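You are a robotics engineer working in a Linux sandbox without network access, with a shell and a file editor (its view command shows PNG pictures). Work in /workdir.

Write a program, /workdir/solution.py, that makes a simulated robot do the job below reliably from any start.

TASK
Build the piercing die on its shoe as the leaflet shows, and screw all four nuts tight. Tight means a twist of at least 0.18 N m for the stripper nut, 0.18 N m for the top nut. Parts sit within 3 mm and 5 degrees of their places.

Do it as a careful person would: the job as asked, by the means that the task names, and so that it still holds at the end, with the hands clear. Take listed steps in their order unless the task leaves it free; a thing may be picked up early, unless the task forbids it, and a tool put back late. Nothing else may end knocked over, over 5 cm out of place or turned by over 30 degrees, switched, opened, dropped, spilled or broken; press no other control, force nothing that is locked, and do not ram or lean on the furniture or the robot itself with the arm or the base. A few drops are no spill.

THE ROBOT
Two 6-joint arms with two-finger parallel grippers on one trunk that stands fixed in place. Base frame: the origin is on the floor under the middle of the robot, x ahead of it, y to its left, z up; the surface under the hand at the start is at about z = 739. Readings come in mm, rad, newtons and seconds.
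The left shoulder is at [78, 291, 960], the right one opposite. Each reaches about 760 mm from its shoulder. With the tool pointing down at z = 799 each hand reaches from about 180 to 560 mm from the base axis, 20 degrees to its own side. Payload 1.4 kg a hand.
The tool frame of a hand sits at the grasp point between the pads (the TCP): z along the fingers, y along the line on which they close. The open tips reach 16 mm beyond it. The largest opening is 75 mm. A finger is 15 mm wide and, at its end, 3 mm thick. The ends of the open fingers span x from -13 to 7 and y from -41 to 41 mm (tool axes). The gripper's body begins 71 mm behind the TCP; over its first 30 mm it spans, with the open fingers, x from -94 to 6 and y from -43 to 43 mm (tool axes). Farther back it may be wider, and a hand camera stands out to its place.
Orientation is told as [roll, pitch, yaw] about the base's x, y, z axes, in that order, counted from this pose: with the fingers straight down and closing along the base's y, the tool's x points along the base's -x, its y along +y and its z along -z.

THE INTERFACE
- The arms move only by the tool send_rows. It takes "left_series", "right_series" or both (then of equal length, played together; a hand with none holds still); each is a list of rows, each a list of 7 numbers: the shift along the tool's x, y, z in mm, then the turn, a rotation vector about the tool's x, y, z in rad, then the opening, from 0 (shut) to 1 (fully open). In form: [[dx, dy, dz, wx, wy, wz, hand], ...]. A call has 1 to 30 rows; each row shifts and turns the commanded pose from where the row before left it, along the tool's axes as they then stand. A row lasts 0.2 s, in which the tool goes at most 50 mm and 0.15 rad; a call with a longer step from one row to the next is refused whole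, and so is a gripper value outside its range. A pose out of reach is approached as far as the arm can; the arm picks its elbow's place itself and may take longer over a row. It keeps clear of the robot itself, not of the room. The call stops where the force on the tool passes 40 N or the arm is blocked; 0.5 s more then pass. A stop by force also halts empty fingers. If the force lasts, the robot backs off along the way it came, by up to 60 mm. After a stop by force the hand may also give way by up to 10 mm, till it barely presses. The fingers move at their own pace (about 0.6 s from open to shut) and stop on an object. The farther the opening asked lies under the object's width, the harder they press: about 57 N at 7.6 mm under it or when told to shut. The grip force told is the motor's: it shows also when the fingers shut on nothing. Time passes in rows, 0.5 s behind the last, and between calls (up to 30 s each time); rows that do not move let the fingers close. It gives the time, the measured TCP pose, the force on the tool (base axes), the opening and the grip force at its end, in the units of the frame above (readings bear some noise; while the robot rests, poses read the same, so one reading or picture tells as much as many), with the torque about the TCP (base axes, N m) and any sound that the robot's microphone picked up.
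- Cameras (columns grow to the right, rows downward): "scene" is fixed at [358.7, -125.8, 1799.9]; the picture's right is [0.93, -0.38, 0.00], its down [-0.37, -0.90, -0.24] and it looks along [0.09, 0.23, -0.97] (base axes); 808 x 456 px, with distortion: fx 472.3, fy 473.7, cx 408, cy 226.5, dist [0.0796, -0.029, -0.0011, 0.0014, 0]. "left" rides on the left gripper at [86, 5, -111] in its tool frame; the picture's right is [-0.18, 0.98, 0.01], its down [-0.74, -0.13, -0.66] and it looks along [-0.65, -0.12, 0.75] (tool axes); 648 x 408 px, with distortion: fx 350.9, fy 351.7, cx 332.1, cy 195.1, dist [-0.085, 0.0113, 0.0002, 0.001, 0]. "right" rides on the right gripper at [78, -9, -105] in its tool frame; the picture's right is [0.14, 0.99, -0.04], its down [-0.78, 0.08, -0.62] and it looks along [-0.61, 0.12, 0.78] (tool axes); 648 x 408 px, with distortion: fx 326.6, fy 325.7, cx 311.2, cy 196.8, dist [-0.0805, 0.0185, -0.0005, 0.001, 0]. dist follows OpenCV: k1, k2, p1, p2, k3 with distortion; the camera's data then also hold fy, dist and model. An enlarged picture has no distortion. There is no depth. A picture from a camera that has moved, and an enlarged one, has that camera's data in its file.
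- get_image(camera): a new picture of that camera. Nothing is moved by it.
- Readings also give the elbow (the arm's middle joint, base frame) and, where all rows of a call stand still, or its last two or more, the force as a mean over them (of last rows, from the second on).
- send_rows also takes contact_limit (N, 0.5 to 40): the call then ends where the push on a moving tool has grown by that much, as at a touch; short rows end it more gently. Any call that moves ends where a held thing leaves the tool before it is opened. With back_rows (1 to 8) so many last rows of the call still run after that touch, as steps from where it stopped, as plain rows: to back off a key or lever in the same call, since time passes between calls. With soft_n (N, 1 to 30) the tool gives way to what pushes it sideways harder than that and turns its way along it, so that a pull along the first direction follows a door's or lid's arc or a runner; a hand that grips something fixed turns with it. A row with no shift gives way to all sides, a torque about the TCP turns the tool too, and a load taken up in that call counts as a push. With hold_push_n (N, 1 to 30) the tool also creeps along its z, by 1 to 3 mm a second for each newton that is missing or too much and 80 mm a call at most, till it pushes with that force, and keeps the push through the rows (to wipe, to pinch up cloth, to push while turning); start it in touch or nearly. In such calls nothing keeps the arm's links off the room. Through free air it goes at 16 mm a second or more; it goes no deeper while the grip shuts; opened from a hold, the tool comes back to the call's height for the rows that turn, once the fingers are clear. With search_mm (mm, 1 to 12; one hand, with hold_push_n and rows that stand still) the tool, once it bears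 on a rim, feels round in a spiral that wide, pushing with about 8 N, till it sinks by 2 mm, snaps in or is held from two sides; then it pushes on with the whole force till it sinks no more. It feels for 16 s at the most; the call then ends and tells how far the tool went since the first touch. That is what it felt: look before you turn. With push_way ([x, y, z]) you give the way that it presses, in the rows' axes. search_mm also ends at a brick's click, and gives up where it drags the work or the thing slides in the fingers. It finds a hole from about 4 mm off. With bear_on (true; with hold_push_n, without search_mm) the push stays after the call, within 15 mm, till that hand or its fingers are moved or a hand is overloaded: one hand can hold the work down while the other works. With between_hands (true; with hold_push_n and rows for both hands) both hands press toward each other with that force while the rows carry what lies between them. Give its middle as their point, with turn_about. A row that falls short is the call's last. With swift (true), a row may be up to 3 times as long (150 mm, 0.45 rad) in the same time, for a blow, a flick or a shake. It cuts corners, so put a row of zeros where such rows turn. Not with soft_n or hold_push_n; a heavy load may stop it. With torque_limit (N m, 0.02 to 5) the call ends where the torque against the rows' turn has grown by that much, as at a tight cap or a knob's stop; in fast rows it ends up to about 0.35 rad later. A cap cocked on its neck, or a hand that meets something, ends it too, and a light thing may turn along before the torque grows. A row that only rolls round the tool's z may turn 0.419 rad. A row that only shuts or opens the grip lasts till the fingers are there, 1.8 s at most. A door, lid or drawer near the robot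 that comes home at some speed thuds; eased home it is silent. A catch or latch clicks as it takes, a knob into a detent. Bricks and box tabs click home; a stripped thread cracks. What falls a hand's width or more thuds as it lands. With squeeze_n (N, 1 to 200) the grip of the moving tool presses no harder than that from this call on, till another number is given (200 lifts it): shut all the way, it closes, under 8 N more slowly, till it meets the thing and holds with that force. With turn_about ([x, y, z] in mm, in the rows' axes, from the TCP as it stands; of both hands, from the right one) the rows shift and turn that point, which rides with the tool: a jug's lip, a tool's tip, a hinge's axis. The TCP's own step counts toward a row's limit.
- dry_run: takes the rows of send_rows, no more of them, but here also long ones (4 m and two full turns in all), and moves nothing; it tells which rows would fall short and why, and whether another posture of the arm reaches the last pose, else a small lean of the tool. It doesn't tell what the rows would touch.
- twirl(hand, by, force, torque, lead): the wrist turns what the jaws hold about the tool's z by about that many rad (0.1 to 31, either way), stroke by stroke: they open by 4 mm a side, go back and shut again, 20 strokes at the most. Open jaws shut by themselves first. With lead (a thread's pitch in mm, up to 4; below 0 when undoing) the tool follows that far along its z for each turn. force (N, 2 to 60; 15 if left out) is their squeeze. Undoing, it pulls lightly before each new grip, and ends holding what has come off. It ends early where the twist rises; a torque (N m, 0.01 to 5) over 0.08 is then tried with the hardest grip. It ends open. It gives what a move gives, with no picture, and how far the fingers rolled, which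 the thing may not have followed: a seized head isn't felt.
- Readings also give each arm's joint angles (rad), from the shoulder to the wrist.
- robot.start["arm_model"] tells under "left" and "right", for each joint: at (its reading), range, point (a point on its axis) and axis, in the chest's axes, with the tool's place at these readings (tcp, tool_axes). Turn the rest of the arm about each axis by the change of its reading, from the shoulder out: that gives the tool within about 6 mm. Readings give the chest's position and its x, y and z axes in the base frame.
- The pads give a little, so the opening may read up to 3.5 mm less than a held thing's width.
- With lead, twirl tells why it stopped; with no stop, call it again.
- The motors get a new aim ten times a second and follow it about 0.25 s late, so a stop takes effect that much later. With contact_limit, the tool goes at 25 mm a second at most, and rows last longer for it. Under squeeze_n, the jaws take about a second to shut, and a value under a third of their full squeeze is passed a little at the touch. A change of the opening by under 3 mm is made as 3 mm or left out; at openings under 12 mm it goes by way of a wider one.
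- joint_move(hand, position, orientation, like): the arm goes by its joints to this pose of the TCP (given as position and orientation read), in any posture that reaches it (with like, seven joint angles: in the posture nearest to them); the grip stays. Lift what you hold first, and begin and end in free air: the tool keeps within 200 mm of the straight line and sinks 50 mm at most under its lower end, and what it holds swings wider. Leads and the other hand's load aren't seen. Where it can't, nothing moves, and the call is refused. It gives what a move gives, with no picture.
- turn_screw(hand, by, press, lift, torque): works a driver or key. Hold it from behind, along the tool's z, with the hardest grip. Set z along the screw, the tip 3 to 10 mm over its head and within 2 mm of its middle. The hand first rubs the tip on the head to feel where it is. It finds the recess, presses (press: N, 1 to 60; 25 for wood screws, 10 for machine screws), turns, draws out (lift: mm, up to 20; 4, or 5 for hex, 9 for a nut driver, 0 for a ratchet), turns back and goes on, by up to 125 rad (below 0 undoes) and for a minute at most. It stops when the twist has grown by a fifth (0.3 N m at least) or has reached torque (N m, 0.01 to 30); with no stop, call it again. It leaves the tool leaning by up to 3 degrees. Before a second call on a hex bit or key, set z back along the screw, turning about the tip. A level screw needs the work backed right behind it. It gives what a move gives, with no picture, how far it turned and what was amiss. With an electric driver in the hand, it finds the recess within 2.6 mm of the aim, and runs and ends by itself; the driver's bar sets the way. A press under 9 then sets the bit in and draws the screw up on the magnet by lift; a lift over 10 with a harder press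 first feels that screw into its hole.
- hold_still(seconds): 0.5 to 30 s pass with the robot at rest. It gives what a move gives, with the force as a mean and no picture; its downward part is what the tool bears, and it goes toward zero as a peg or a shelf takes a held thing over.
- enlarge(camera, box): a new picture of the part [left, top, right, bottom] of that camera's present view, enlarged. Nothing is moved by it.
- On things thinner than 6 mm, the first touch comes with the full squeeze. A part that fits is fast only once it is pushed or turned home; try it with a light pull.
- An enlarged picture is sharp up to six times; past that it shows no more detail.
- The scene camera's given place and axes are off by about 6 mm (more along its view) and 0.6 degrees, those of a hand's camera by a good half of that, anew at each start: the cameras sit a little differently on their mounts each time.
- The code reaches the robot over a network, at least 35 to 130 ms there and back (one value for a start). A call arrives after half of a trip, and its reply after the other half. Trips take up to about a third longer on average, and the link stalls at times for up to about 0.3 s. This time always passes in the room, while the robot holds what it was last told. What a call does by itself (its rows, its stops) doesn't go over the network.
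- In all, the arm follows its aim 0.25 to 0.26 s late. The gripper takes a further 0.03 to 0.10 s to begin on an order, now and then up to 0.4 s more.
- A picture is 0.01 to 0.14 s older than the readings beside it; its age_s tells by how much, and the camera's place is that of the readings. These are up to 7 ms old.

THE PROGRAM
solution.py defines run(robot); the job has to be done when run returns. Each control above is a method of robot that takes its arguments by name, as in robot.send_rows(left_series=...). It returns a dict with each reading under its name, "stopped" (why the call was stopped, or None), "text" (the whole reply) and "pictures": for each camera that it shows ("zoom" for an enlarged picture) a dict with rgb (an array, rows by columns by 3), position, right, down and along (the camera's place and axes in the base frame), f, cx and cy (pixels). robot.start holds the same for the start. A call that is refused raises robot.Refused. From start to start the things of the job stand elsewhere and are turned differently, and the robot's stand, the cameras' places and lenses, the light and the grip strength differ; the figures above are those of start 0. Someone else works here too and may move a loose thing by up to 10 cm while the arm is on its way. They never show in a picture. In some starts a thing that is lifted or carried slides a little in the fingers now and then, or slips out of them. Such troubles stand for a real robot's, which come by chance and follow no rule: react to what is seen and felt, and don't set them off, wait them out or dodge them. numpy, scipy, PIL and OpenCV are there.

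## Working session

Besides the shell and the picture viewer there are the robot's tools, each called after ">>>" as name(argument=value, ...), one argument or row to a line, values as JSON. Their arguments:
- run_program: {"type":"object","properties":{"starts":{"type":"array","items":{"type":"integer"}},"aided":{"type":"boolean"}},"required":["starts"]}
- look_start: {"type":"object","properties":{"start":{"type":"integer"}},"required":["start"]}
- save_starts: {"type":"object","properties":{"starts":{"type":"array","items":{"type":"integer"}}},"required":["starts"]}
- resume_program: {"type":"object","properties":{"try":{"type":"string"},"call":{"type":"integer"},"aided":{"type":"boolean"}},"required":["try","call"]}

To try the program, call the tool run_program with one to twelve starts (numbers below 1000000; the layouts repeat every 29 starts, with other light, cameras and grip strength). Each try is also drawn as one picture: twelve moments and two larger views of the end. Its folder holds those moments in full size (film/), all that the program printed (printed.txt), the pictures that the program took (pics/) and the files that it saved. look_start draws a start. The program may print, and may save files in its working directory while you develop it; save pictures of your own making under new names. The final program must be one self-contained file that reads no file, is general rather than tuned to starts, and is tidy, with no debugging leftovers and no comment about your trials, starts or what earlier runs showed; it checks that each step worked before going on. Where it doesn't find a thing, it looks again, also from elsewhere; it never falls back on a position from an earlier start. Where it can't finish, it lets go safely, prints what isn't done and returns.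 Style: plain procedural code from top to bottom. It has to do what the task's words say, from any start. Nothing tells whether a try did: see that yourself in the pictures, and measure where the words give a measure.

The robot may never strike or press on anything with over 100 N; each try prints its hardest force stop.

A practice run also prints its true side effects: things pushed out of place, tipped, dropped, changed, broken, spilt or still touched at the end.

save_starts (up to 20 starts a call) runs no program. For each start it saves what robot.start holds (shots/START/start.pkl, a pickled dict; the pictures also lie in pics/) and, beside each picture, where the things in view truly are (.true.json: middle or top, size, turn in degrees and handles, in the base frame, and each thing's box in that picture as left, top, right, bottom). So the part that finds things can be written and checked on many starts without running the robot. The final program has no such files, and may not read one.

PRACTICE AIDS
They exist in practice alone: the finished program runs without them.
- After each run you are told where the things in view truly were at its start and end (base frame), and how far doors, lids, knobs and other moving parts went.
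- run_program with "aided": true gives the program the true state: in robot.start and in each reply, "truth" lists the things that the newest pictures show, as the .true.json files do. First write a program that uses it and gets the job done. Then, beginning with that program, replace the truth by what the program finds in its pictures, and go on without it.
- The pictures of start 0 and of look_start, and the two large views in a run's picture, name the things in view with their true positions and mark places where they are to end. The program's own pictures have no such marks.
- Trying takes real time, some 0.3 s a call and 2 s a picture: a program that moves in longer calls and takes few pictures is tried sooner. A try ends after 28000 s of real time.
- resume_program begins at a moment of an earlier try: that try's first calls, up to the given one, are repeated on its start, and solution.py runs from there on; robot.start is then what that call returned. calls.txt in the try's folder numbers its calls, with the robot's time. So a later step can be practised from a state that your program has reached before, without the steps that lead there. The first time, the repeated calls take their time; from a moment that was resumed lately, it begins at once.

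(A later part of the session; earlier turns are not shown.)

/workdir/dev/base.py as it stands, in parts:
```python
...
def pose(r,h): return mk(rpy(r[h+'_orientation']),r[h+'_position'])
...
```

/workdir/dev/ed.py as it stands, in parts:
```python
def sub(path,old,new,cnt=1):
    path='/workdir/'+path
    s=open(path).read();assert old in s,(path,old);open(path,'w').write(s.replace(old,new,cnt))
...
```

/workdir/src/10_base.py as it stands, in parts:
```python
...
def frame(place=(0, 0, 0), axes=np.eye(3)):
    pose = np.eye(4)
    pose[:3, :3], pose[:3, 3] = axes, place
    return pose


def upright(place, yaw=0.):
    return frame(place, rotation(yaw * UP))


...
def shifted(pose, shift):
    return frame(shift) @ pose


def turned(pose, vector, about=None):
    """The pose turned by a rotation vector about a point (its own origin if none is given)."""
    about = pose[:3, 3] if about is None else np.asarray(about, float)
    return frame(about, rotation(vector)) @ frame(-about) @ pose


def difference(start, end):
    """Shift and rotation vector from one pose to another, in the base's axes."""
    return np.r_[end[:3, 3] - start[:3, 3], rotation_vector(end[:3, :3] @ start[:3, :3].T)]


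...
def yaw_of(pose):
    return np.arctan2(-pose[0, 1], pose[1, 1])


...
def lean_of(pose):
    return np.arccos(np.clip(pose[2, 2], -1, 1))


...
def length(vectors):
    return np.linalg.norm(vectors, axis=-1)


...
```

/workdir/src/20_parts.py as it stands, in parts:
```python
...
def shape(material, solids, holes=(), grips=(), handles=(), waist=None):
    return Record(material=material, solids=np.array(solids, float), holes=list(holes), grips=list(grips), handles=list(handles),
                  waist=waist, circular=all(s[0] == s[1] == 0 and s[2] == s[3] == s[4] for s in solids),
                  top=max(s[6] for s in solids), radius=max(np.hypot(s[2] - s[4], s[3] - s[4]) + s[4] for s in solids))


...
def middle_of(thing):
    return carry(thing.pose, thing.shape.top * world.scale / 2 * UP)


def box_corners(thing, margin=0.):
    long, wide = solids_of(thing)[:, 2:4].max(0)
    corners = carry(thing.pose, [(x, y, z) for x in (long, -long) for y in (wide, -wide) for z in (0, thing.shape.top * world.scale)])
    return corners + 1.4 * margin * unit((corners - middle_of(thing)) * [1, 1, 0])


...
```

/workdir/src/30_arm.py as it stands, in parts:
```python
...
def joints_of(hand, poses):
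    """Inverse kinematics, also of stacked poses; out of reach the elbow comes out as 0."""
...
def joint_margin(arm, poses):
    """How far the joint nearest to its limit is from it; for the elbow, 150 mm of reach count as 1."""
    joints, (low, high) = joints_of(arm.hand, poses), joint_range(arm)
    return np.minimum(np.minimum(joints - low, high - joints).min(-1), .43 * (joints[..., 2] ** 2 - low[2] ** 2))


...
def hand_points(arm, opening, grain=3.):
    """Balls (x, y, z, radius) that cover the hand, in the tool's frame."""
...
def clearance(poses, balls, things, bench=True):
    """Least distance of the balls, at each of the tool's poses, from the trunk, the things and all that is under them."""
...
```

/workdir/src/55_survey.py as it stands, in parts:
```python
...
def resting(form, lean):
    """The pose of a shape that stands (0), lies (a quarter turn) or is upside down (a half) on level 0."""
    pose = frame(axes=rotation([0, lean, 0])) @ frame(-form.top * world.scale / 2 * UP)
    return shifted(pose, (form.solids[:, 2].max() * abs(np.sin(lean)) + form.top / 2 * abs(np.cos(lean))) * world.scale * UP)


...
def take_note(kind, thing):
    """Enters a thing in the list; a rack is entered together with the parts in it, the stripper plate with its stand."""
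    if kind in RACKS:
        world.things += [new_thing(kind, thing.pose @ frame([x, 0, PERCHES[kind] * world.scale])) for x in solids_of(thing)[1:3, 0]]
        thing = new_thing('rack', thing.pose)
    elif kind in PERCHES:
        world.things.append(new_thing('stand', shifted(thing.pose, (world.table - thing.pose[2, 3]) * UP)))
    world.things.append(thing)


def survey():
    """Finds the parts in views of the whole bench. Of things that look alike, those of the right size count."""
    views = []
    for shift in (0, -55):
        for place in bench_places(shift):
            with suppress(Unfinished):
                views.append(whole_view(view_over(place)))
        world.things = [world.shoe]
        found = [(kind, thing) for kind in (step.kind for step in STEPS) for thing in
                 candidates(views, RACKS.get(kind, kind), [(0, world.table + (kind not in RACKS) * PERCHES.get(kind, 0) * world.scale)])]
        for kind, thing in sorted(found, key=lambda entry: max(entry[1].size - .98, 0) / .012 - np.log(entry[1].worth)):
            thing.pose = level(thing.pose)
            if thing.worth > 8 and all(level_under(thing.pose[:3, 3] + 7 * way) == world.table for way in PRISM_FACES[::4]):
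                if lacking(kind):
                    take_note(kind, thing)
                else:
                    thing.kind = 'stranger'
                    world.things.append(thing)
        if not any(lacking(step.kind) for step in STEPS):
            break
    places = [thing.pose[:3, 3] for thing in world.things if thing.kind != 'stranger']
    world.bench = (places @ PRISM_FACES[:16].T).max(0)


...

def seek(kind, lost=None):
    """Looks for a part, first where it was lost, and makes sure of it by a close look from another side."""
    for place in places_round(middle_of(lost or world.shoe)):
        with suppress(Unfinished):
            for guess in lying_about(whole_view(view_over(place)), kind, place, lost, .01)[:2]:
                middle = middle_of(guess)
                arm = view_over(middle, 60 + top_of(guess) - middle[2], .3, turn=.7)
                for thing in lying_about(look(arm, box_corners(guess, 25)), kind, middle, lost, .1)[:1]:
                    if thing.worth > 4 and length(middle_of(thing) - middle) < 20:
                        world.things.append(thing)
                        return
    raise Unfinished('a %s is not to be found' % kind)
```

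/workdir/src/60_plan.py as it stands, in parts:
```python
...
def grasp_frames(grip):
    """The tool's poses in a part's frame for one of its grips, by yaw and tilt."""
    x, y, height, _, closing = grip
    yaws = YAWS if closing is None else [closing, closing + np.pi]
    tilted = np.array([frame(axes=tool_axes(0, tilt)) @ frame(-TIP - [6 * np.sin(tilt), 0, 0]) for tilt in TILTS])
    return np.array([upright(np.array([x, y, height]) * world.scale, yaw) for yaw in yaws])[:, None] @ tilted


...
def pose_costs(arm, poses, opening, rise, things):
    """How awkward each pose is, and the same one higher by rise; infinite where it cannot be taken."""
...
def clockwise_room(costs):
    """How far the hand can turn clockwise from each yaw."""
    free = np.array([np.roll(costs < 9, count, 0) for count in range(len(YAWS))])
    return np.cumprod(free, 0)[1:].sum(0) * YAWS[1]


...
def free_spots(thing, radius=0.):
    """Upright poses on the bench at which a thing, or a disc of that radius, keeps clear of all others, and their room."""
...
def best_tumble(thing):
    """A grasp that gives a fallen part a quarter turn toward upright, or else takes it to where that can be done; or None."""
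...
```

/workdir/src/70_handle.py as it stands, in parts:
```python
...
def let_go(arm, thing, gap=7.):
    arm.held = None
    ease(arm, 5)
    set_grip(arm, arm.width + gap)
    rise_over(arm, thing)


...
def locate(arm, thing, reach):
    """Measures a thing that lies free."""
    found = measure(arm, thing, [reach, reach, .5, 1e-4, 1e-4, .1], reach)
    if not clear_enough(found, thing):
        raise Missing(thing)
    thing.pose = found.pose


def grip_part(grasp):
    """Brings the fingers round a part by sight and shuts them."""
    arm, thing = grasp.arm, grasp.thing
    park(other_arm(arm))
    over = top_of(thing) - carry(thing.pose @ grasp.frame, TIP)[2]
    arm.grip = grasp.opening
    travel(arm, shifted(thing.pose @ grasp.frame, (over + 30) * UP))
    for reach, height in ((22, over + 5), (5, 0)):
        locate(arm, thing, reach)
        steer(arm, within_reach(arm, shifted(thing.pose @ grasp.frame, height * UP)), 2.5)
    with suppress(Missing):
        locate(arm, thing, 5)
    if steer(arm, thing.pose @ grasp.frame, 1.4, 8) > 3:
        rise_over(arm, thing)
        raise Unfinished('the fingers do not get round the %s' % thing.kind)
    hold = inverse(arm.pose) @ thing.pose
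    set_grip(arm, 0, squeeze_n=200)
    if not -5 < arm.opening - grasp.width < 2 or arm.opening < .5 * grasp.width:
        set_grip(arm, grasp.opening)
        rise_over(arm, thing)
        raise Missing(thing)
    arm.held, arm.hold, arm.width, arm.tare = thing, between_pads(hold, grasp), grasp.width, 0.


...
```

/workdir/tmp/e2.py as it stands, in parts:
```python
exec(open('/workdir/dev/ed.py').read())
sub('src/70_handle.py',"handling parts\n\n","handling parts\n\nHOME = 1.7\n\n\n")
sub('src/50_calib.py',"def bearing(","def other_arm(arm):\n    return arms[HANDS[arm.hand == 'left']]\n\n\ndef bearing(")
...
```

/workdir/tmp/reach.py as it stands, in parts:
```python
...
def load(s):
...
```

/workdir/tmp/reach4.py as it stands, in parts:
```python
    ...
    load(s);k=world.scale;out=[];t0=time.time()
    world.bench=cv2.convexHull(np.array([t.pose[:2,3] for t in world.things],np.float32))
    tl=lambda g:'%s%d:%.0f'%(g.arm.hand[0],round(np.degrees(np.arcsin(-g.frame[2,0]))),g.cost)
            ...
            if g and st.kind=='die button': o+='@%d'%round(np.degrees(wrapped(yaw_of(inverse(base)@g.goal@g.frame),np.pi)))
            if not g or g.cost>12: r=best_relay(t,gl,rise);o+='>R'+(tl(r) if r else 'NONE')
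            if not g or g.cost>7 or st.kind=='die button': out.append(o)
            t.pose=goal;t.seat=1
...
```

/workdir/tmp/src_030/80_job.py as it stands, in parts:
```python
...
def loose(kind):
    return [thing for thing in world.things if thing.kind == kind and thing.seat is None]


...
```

```bash
cd /workdir && python3 - <<'E'
exec(open('/workdir/dev/ed.py').read())
sub('src/70_handle.py',"[reach, reach, .5, 1e-4, 1e-4, .1]","[reach, reach, 3, 1e-4, 1e-4, .1]")
sub('src/80_job.py',"""    grip_part(grasp)
    try:
        (start_nut if step.kind.endswith('nut') else insert)(arm, base, shifted(seat, short * UP), entry - short, step.push)
    except Missing:
        if length(difference(thing.pose, base.pose @ seat)[:2]) > 10:
            raise
    let_go(arm, thing)
    if step.kind.endswith('nut'):
""","""    nut, miss = step.kind.endswith('nut'), difference(thing.pose, base.pose @ seat)
    if not (nut and length(miss[:2]) < 4 and -miss[2] < entry - 2):
        grip_part(grasp)
        try:
            (start_nut if nut else insert)(arm, base, shifted(seat, short * UP), entry - short, step.push)
        except Missing:
            if length(difference(thing.pose, base.pose @ seat)[:2]) > 10:
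                raise
        let_go(arm, thing)
    if nut:
""")
sub('src/55_survey.py',"""                else:
                    thing.kind = 'stranger'""","""                elif kind.endswith('nut'):
                    thing.kind = 'stranger'""")
sub('src/55_survey.py',"""                        world.things.append(thing)
                        return
""","""                        world.things.append(settled(thing))
                        return
""")
sub('src/55_survey.py',"def seek(kind, lost=None):",'''def settled(thing):
    """The thing, set exactly on the face on which it nearly rests."""
    rest = upright((0, 0, 0), yaw_of(thing.pose)) @ resting(thing.shape, round(2 * lean_of(thing.pose) / np.pi) * np.pi / 2)
    turn = difference(thing.pose, rest)[3:]
    if length(turn) < .1:
        thing.pose = turned(thing.pose, turn, middle_of(thing))
    return thing


def seek(kind, lost):''')
sub('tmp/reach4.py',"world.bench=cv2.convexHull(np.array([t.pose[:2,3] for t in world.things],np.float32))","world.bench=([t.pose[:3,3] for t in world.things]@PRISM_FACES[:16].T).max(0)")
sub('tmp/reach4.py',"if not g or g.cost>12","if not g or g.cost>9")
sub('tmp/reach4.py',"if not g or g.cost>7 or st.kind=='die button'","if not g or g.cost>8")
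E
cat > tmp/reach5.py <<'E'
exec(open('/workdir/tmp/reach.py').read().split("if __name")[0])
rng=np.random.default_rng(1)
for s in range(0,20,2):
    load(s);k=world.scale;out=[];t0=time.time()
    world.bench=([t.pose[:3,3] for t in world.things]@PRISM_FACES[:16].T).max(0)
    for kind,lean in (('die button',1),('strip guide',1),('stripper nut',2),('stripper nut',1),('guide pillar',1),('die spring',1),('headed punch',1)):
        t=loose(kind)[0];p0=t.pose;sp,room=free_spots(t,30);p=sp[rng.integers(len(sp))]
        t.pose=upright(p[:3,3],rng.random()*6.3)@resting(t.shape,lean*np.pi/2);o=kind.split()[1][:3]+':'
        for i in range(3):
            g=best_tumble(t)
            if not g: o+='NONE';break
            tl=lambda p:round(np.degrees(np.arcsin(-p[2,0])))
            o+='%s(%d>%d %.0f)'%(g.arm.hand[0],tl(t.pose@g.frame),tl(g.goal@g.frame),g.cost)
            l=lean_of(t.pose);t.pose=g.goal;t.pose=shifted(t.pose,(world.table-box_corners(t)[:,2].min())*UP)
            if abs(lean_of(t.pose)-l)>.3: o+='%d'%round(np.degrees(lean_of(t.pose)));break
        out.append(o);t.pose=p0
        if kind in('die button','strip guide','guide pillar','die spring'): world.things=[u for u in world.things if u.kind!=kind]
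    print(s,' '.join(out),'%.0fs'%(time.time()-t0))
E
python3 tmp/reach4.py > tmp/o0 2>&1 & python3 tmp/reach5.py; wait; cat tmp/o0
```

```text
0 but:r(5>5 9)r(-40>45 4)5 gui:r(0>0 8)r(-40>45 3)5 nut:l(40>-45 3)95 nut:r(45>-40 3)5 pil:r(-30>60 2)0 spr:l(45>-45 3)0 pun:l(-35>55 2)0 16s
2 but:r(0>0 8)r(-40>45 3)5 gui:l(-25>40 7)25 nut:r(45>-45 3)90 nut:l(-40>40 3)10 pil:r(-30>60 1)0 spr:r(0>0 6)r(-35>55 1)0 pun:r(-35>55 2)0 19s
4 but:r(-10>-10 10)r(45>-40 4)5 gui:r(-25>45 6)20 nut:l(-40>45 4)95 nut:l(35>-40 5)15 pil:l(-10>-10 10)l(45>-45 4)0 spr:r(0>0 7)r(-40>50 1)0 pun:r(0>0 8)r(-35>55 2)0 25s
6 but:r(45>-40 3)5 gui:r(45>-40 5)5 nut:r(45>-40 3)95 nut:r(5>5 8)r(45>-40 3)5 pil:r(-10>-10 9)r(45>-45 2)0 spr:r(5>5 7)r(45>-45 2)0 pun:r(-35>55 2)0 21s
8 but:l(25>-40 8)25 gui:l(-30>40 6)20 nut:l(40>-45 3)95 nut:r(45>-40 3)5 pil:r(-30>60 2)0 spr:r(45>-45 1)0 pun:l(0>0 7)l(-40>50 2)0 13s
10 but:r(-25>45 6)20 gui:r(-25>40 6)25 nut:r(40>-45 3)95 nut:r(35>-40 5)15 pil:l(45>-45 5)0 spr:l(10>10 8)l(-35>55 1)0 pun:l(-35>55 2)0 8s
12 but:l(0>0 10)l(-40>45 4)5 gui:l(45>-40 5)5 nut:l(40>-45 3)95 nut:l(-25>45 6)20 pil:l(10>10 9)l(-30>60 1)0 spr:l(45>-45 2)0 pun:l(45>-45 6)0 7s
14 but:l(35>-40 5)15 gui:l(35>-40 6)15 nut:r(45>-40 3)95 nut:l(15>15 9)r(45>-40 3)5 pil:l(10>10 9)l(45>-45 2)0 spr:l(-40>50 1)0 pun:l(-35>55 2)0 12s
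16 but:r(10>10 9)r(40>-40 3)10 gui:r(35>-40 5)15 nut:r(40>-45 3)95 nut:l(45>-40 3)5 pil:r(-30>60 3)0 spr:l(45>-45 1)0 pun:l(45>-45 2)0 12s
18 but:l(0>0 10)l(45>-40 4)5 gui:l(40>-35 5)15 nut:l(40>-40 4)100 nut:r(45>-40 5)5 pil:l(45>-45 6)0 spr:l(-35>55 7)0 pun:l(-30>60 7)0 8s
0  3s
1 sgu=r40:10>Rr40:6 ppl=l45:9>Rl40:6 4s
2 ppl=NONE>Rr45:7 4s
3 ppl=r40:11>Rr40:6 3s
4  5s
5 spl=NONE>Rr10:3 ppl=NONE>Rl30:5 4s
6  6s
7  5s
8 ppl=NONE>Rl30:5 4s
9 dbu=l45:10@-10>Rl45:9 5s
10  4s
11 sgu=l5:8 6s
12 ppl=NONE>Rr45:7 4s
13  5s
14 ppl=NONE>Rr45:8 3s
15 ppl=NONE>Rl40:6 5s
16 ppl=NONE>Rl35:6 5s
17 sgu=l30:9 ppl=NONE>Rr35:12 2s
18  5s
19 sgu=l25:9>Rr5:2 tnu=NONE>RNONE 7s
```

```bash
cd /workdir && cat > tmp/reach6.py <<'E'
exec(open('/workdir/tmp/reach.py').read().split("if __name")[0])
load(19);world.bench=([t.pose[:3,3] for t in world.things]@PRISM_FACES[:16].T).max(0)
for t in world.things:
    if t.pose[0,3]<320: print(t.kind,t.pose[:3,3],np.degrees(yaw_of(t.pose)))
t=loose('top nut')[0];fr=grasp_frames(t.shape.grips[0])
for a in arms.values():
    print(a.hand,pose_costs(a,t.pose@fr,44,15,world.things).min(0).round(0))
    for x in(36,-36):
        g=world.shoe.pose@frame([x,0,98.5]);c=pose_costs(a,g@fr,28,22,[]);print(x,g[:3,3],c.min(0).round(0),clockwise_room(c).max(0))
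E
python3 tmp/reach6.py
```

```text
shoe [283. 177. 738.] -28.0
backing plate [ 319. -274.  738.] 29.000000000000004
die spring [222. 355. 738.] -125.00000000000001
top nut [202. 313. 738.] 122.0
left [inf inf inf inf inf inf inf inf inf inf inf inf inf inf inf inf inf inf inf inf inf inf]
36 [314.79 160.1  836.5 ] [0. 0. 0. 0. 0. 0. 0. 0. 0. 0. 0. 0. 0. 0. 0. 0. 0. 0. 0. 0. 0. 0.] [1.22 1.22 1.4  1.75 4.54 4.54 4.54 4.19 4.19 4.19 4.19 3.84 3.84 3.84 3.49 3.49 3.32 3.14 3.14 1.05 0.87 0.7 ]
-36 [251.21 193.9  836.5 ] [0. 0. 0. 0. 0. 0. 0. 0. 0. 0. 0. 0. 0. 0. 0. 0. 0. 0. 0. 0. 1. 1.] [1.4  1.92 4.19 4.19 4.89 4.71 4.54 4.54 4.36 4.19 4.19 1.75 1.57 1.57 1.22 1.22 1.05 1.05 0.87 0.52 0.17 0.  ]
right [inf inf inf inf inf inf inf inf inf inf inf inf inf inf inf inf inf inf inf inf inf inf]
36 [314.79 160.1  836.5 ] [ 0.  0.  0.  0.  1.  1.  1.  2.  2. inf inf inf inf  1.  0.  0.  0.  0.  0.  0.  0.  0.] [0.17 0.17 0.17 0.17 0.17 0.17 0.17 0.17 0.17 0.   0.   0.   0.   1.75 2.09 2.44 2.44 2.44 2.44 2.44 1.4  1.4 ]
-36 [251.21 193.9  836.5 ] [ 0.  0.  0.  0.  0.  1.  1.  2.  4. inf inf inf inf  1.  0.  0.  0.  0.  0.  0.  0.  0.] [0.17 0.17 0.17 0.17 0.17 0.17 0.17 0.   0.   0.   0.   0.   0.   1.57 2.09 2.27 2.44 2.44 2.44 2.44 1.05 1.05]
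```

```bash
cd /workdir && cat > tmp/reach6.py <<'E'
exec(open('/workdir/tmp/reach.py').read().split("if __name")[0])
load(19);a=arms['left']
t=loose('top nut')[0];P=t.pose@grasp_frames(t.shape.grips[0]);B=hand_points(a,44);body=B[B[:,3]>0];fi=B[B[:,3]==0]
m=joint_margin(a,P);R=[]
for i,j in zip(*np.nonzero(m>-.05)):
    c=[clearance(P[i,j][None],b[None],[])[0] for b in body]
    R.append((round(min(c),1),round(m[i,j],2),i*10,j*5-45,body[np.argmin(c)],round(clearance(P[i,j][None],fi,[],False)[0]),joints_of('left',P[i,j])))
for r in sorted(R,key=lambda r:-r[0])[:8]: print(*r)
E
python3 tmp/reach6.py; ls runs | tail -2; cat runs/031*/printed.txt | head -20; cat solution.py | head -30
```

```text
22.1 0.71 210 -35 [-80. -36. -76.  13.] -13 [-0.19  0.74  1.94  0.81  0.17 -0.24]
22.1 0.68 220 -35 [-80. -36. -76.  13.] -10 [-0.11  0.75  1.91  0.84  0.12 -0.17]
22.1 0.66 230 -35 [-80. -36. -76.  13.] -6 [-0.02  0.76  1.89  0.86  0.07 -0.1 ]
22.1 0.65 240 -35 [-80. -36. -76.  13.] -3 [ 0.06  0.77  1.88  0.87  0.02 -0.02]
22.1 0.65 250 -35 [-80. -36. -76.  13.] -7 [ 0.15  0.77  1.88  0.87 -0.03  0.05]
22.1 0.67 260 -35 [-80. -36. -76.  13.] -11 [ 0.24  0.76  1.89  0.85 -0.08  0.12]
20.5 0.76 220 -30 [  92.17    3.65 -112.46   30.  ] -10 [-0.1   0.67  1.99  0.76  0.11 -0.19]
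19.5 0.69 270 -35 [ -5.  36. -76.  13.] -15 [ 0.32  0.75  1.92  0.83 -0.14  0.2 ]
030_start9
031_start12
SRC='/workdir/src'
exec(open('/workdir/dev/hooks.py').read());exec(open('/workdir/tmp/exp.py').read())
@guarded
def run(robot):
    try: prelude(robot)
    except Unfinished: pass
    arm=arms['right'];log(deg(difference(arm.command,arm.reading)),joints_of('right',arm.command),joints_of('right',arm.reading),arm.offset,D.lastreply['text'][-300:])
    arm.command=arm.reading;arm.aim=arm.pose;arm.offset=np.zeros(6)
    for yaw,tilt,y,z in [(0,0,-150,760),(0,0,-150,790),(0,0,-150,820),(0,0,-150,850),(0,0,-150,900),(0,.5,-150,760),(0,0,0,900),(0,0,0,790),(1.57,0,-150,760),(1.57,0,-150,820),(1.57,0,-300,760),(-1.57,0,-300,760),(0,0,-300,760),(0,0,-300,860),(0,0,-300,940),(0,0,-450,780),(0,0,-520,780)]:
        cmd=arm.command;xs=np.arange(320,90,-10)
        rows=[row_to(arm,frame([x,y,z],tool_axes(yaw,tilt))) for x in xs];arm.command=cmd
        r=robot.r.dry_run(right_series=rows);log(yaw,tilt,y,z,r['text'][:170].replace('\n',' '))
```

```bash
cd /workdir && ls -la . src dev && wc -l src/*.py dev/*.py
```

```text
.:
total 44
drwxr-xr-x  9 agent agent 4096 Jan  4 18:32 .
drwxr-xr-x 22 root  root  4096 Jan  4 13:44 ..
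drwxr-xr-x  2 agent agent 4096 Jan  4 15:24 dev
drwxr-xr-x  2 agent agent 4096 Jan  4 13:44 pics
drwxr-xr-x 54 agent agent 4096 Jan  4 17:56 runs
drwxr-xr-x 27 agent agent 4096 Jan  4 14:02 shots
-rw-r--r--  1 agent agent  942 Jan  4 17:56 solution.py
drwxr-xr-x  2 agent agent 4096 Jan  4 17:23 src
drwxr-xr-x  3 agent agent 4096 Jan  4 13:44 start0
drwxr-xr-x  3 agent agent 4096 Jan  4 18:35 tmp

dev:
total 40
drwxr-xr-x 2 agent agent 4096 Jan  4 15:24 .
drwxr-xr-x 9 agent agent 4096 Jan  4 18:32 ..
-rw-r--r-- 1 agent agent 2093 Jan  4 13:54 base.py
-rw-r--r-- 1 agent agent  677 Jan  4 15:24 ed.py
-rw-r--r-- 1 agent agent 4133 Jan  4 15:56 hooks.py
-rw-r--r-- 1 agent agent  683 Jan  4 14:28 sh.py
-rw-r--r-- 1 agent agent 8654 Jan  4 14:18 vis0.py

src:
total 116
drwxr-xr-x 2 agent agent  4096 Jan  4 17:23 .
drwxr-xr-x 9 agent agent  4096 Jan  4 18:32 ..
-rw-r--r-- 1 agent agent  2423 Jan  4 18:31 10_base.py
-rw-r--r-- 1 agent agent  6092 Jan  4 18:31 20_parts.py
-rw-r--r-- 1 agent agent 12644 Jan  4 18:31 30_arm.py
-rw-r--r-- 1 agent agent 15614 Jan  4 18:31 40_vision.py
-rw-r--r-- 1 agent agent  7866 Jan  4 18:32 50_calib.py
-rw-r--r-- 1 agent agent 16451 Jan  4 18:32 55_survey.py
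-rw-r--r-- 1 agent agent  9145 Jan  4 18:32 60_plan.py
-rw-r--r-- 1 agent agent 15374 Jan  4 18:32 70_handle.py
-rw-r--r-- 1 agent agent  4385 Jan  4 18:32 80_job.py
   101 src/10_base.py
   110 src/20_parts.py
   247 src/30_arm.py
   286 src/40_vision.py
   156 src/50_calib.py
   308 src/55_survey.py
   161 src/60_plan.py
   355 src/70_handle.py
   106 src/80_job.py
    44 dev/base.py
    13 dev/ed.py
    83 dev/hooks.py
    11 dev/sh.py
   163 dev/vis0.py
  2144 total
```

```bash
cd /workdir && cat src/10_base.py src/20_parts.py
```

```text
"""Builds the piercing die on its shoe and screws its four nuts tight.

Lengths are in mm and angles in rad. A pose is a 4 x 4 matrix; the pose of a
part has its origin in the middle of the part's foot, with z up.
"""
from contextlib import suppress
from types import SimpleNamespace as Record

import cv2
import numpy as np

HANDS = ('left', 'right')
UP = np.array([0., 0., 1.])

world = Record()
arms = {}


class Unfinished(Exception):
    """A step that could not be done."""


class Missing(Exception):
    """A thing, given as the argument, is not where it should be."""


# ---------------------------------------------------------------- geometry

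def rotation(vector):
    return cv2.Rodrigues(np.asarray(vector, float))[0]


def rotation_vector(pose):
    return cv2.Rodrigues(np.ascontiguousarray(pose[:3, :3]))[0].ravel()


def frame(place=(0, 0, 0), axes=np.eye(3)):
    pose = np.eye(4)
    pose[:3, :3], pose[:3, 3] = axes, place
    return pose


def upright(place, yaw=0.):
    return frame(place, rotation(yaw * UP))


def inverse(pose):
    return np.linalg.inv(pose)


def carry(pose, points):
    return np.asarray(points, float) @ pose[:3, :3].T + pose[:3, 3]


def shifted(pose, shift):
    return frame(shift) @ pose


def turned(pose, vector, about=None):
    """The pose turned by a rotation vector about a point (its own origin if none is given)."""
    about = pose[:3, 3] if about is None else np.asarray(about, float)
    return frame(about, rotation(vector)) @ frame(-about) @ pose


def difference(start, end):
    """Shift and rotation vector from one pose to another, in the base's axes."""
    return np.r_[end[:3, 3] - start[:3, 3], rotation_vector(end[:3, :3] @ start[:3, :3].T)]


def stepped(pose, step):
    return shifted(turned(pose, step[3:]), step[:3])


def yaw_of(pose):
    return np.arctan2(-pose[0, 1], pose[1, 1])


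def level(pose):
    return upright(pose[:3, 3], yaw_of(pose))


def lean_of(pose):
    return np.arccos(np.clip(pose[2, 2], -1, 1))


def wrapped(angle, period=2 * np.pi):
    return (angle + period / 2) % period - period / 2


def length(vectors):
    return np.linalg.norm(vectors, axis=-1)


def unit(vectors):
    return vectors / (length(vectors)[..., None] + 1e-12)


def tool_axes(yaw, tilt):
    """Fingers down, camera behind them as seen along yaw, then tilted to point forward."""
    return rotation(yaw * UP) @ rotation([0, np.pi - tilt, 0])


# ------------------------------------------------------------------- parts
# Shapes at nominal size; the true size is measured as one factor, world.scale.
# A solid is an upright prism with rounded corners:
# (x, y, half length, half width, corner radius, foot, top, chamfer at the top).
# A hole is (x, y, diameter, height of its rim).
# A grip is (x, y, height of the finger tips, width, closing direction or None for any).
# A handle is a grip that serves only to bring a part nearer.
# A waist is (height, width) of the place where a part is taken if it has fallen over.

def rod(x, y, diameter, foot, top, chamfer=0.):
    return (x, y, diameter / 2, diameter / 2, diameter / 2, foot, top, chamfer)


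def slab(long, wide, radius, foot, top):
    return (0, 0, long / 2, wide / 2, radius, foot, top, 0.)


def hole_pair(x, diameter, height):
    return [(x, 0, diameter, height), (-x, 0, diameter, height)]


def shape(material, solids, holes=(), grips=(), handles=(), waist=None):
    return Record(material=material, solids=np.array(solids, float), holes=list(holes), grips=list(grips), handles=list(handles),
                  waist=waist, circular=all(s[0] == s[1] == 0 and s[2] == s[3] == s[4] for s in solids),
                  top=max(s[6] for s in solids), radius=max(np.hypot(s[2] - s[4], s[3] - s[4]) + s[4] for s in solids))


ACROSS, ALONG = 0., np.pi / 2
SHAPES = {
    'shoe': shape('steel', [slab(172, 66, 8, 0, 22)] + [rod(x, 0, 5.9, 22, 48.3, 1.1) for x in (36, -36)]
                  + [rod(x, y, 5, 22, 29, 1.1) for x in (36, -36) for y in (15, -15)],
                  hole_pair(66, 14.6, 22) + hole_pair(12, 20.6, 22)),
    'die button': shape('brass', [rod(0, 0, 19.8, 0, 16)], [(0, 0, 8.6, 16)], [(0, 0, 10, 19.8, None)], waist=(9, 19.8)),
    'strip guide': shape('steel', [slab(16, 44, 1.5, 0, 11)], [(0, 0, 6.8, 11), (0, 15, 5.8, 11), (0, -15, 5.8, 11)],
                         [(0, 0, 3.5, 44, ACROSS), (0, 0, 3.5, 16, ALONG)], waist=(6, 44)),
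    'stripper plate': shape('copper', [slab(88, 44, 3, 0, 8)], hole_pair(36, 6.8, 8) + hole_pair(12, 8.6, 8),
                            [(0, 0, -2, 44, ACROSS), (0, 0, 3, 44, ACROSS)]),
    'stripper nut': shape('brass', [rod(0, 0, 23.4, 4, 14), rod(0, 0, 16, 0, 4)], [(0, 0, 6.8, 14)],
                          [(0, 0, 4.5, 23.6, None)], waist=(9, 23.6)),
    'guide pillar': shape('steel', [rod(0, 0, 13.8, 0, 92, 1.5)], [], [(0, 0, 48, 13.8, None)], waist=(62, 13.8)),
    'die spring': shape('red', [rod(0, 0, 24.6, 1, 50)], [], [(0, 0, 28, 24.6, None)], waist=(36, 24.6)),
    'punch plate': shape('steel', [slab(172, 50, 8, 0, 16)] + [rod(x, 0, 5.9, 16, 34, 1.1) for x in (36, -36)],
                         hole_pair(66, 14.6, 16) + hole_pair(12, 8.6, 16), [(0, 0, 3.5, 50, ACROSS)],
                         [(x, 0, 19.5, 5.9, None) for x in (36, -36)]),
    'headed punch': shape('steel', [rod(0, 0, 12.8, 54, 59), rod(0, 0, 7.8, 0, 54)], [], [(0, 0, 52.5, 12.8, None)], waist=(38, 7.8)),
    'backing plate': shape('blue', [slab(96, 38, 4, 0, 10.5), rod(0, 0, 18, 10.5, 20, 1)], hole_pair(36, 6.8, 10.5),
                           [(0, 0, 3.5, 38, ACROSS), (0, 0, 13.5, 18, None)]),
    'top nut': shape('steel', [rod(0, 0, 25.4, 4, 14), rod(0, 0, 16, 0, 4)], [(0, 0, 6.8, 14)],
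                     [(0, 0, 4.5, 25.6, None)], waist=(9, 25.6)),
    'pillar rack': shape('wood', [slab(103, 49.5, 2, 0, 28)] + [rod(x, 0, 13.8, 28, 100, 1.5) for x in (27, -27)]),
    'punch rack': shape('wood', [slab(95, 49.5, 2, 0, 28)] + [rod(x, 0, 7.8, 28, 62) for x in (25, -25)]
                        + [rod(x, 0, 12.8, 62, 67) for x in (25, -25)]),
    'rack': shape('wood', [slab(104, 50, 2, 0, 28.5)]),
    'stand': shape('steel', [slab(100, 56, 3, 0, 10)]),
}
RACKS = {'guide pillar': 'pillar rack', 'headed punch': 'punch rack'}
# Heights over the bench at which parts wait in their racks or on their stand.
PERCHES = {'guide pillar': 8, 'headed punch': 8, 'stripper plate': 16}
# Least and greatest shares of red over green and of green over blue.
TINTS = {'steel': ((-.09, -.04), (.1, .1)), 'brass': ((-.04, .09), (.2, .4)), 'copper': ((.05, .03), (.3, .2)),
         'red': ((.09, -.1), (.6, .12)), 'blue': ((-.2, -.2), (.01, .0)), 'wood': ((-.02, .0), (.2, .2))}

# The leaflet's steps: the part, its places along the base part, the heights over the base part's foot
# at which it first touches and at which it is home, and the push that takes it there.
STEPS = [Record(kind=kind, places=places, base=base, entry=entry, home=home, push=push) for kind, places, base, entry, home, push in (
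    ('die button', (12, -12), 'shoe', 22, 14, 30),
    ('strip guide', (36, -36), 'shoe', 48.3, 22, 10),
    ('stripper plate', (0,), 'shoe', 48.3, 33, 10),
    ('stripper nut', (36, -36), 'shoe', 48.3, 41, 6),
    ('guide pillar', (66, -66), 'shoe', 22, 4, 30),
    ('die spring', (66, -66), 'shoe', 96, 22, 8),
    ('punch plate', (0,), 'shoe', 96, 72, 10),
    ('headed punch', (12, -12), 'punch plate', 16, -38, 8),
    ('backing plate', (0,), 'punch plate', 34, 16, 10),
    ('top nut', (36, -36), 'punch plate', 34, 26.5, 6))]


def new_thing(kind, pose):
    return Record(kind=kind, shape=SHAPES[kind], pose=pose, seat=None)


def solids_of(thing):
    return thing.shape.solids * world.scale


def middle_of(thing):
    return carry(thing.pose, thing.shape.top * world.scale / 2 * UP)


def box_corners(thing, margin=0.):
    long, wide = solids_of(thing)[:, 2:4].max(0)
    corners = carry(thing.pose, [(x, y, z) for x in (long, -long) for y in (wide, -wide) for z in (0, thing.shape.top * world.scale)])
    return corners + 1.4 * margin * unit((corners - middle_of(thing)) * [1, 1, 0])


def top_of(thing):
    return box_corners(thing)[:, 2].max()


def fitted(kind=None):
    return [thing for thing in world.things if thing.seat is not None and kind in (None, thing.kind)]


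def loose(kind):
    return [thing for thing in world.things if thing.kind == kind and thing.seat is None]


def obstacles(*but):
    return [thing for thing in world.things if not any(thing is other for other in but)]
```

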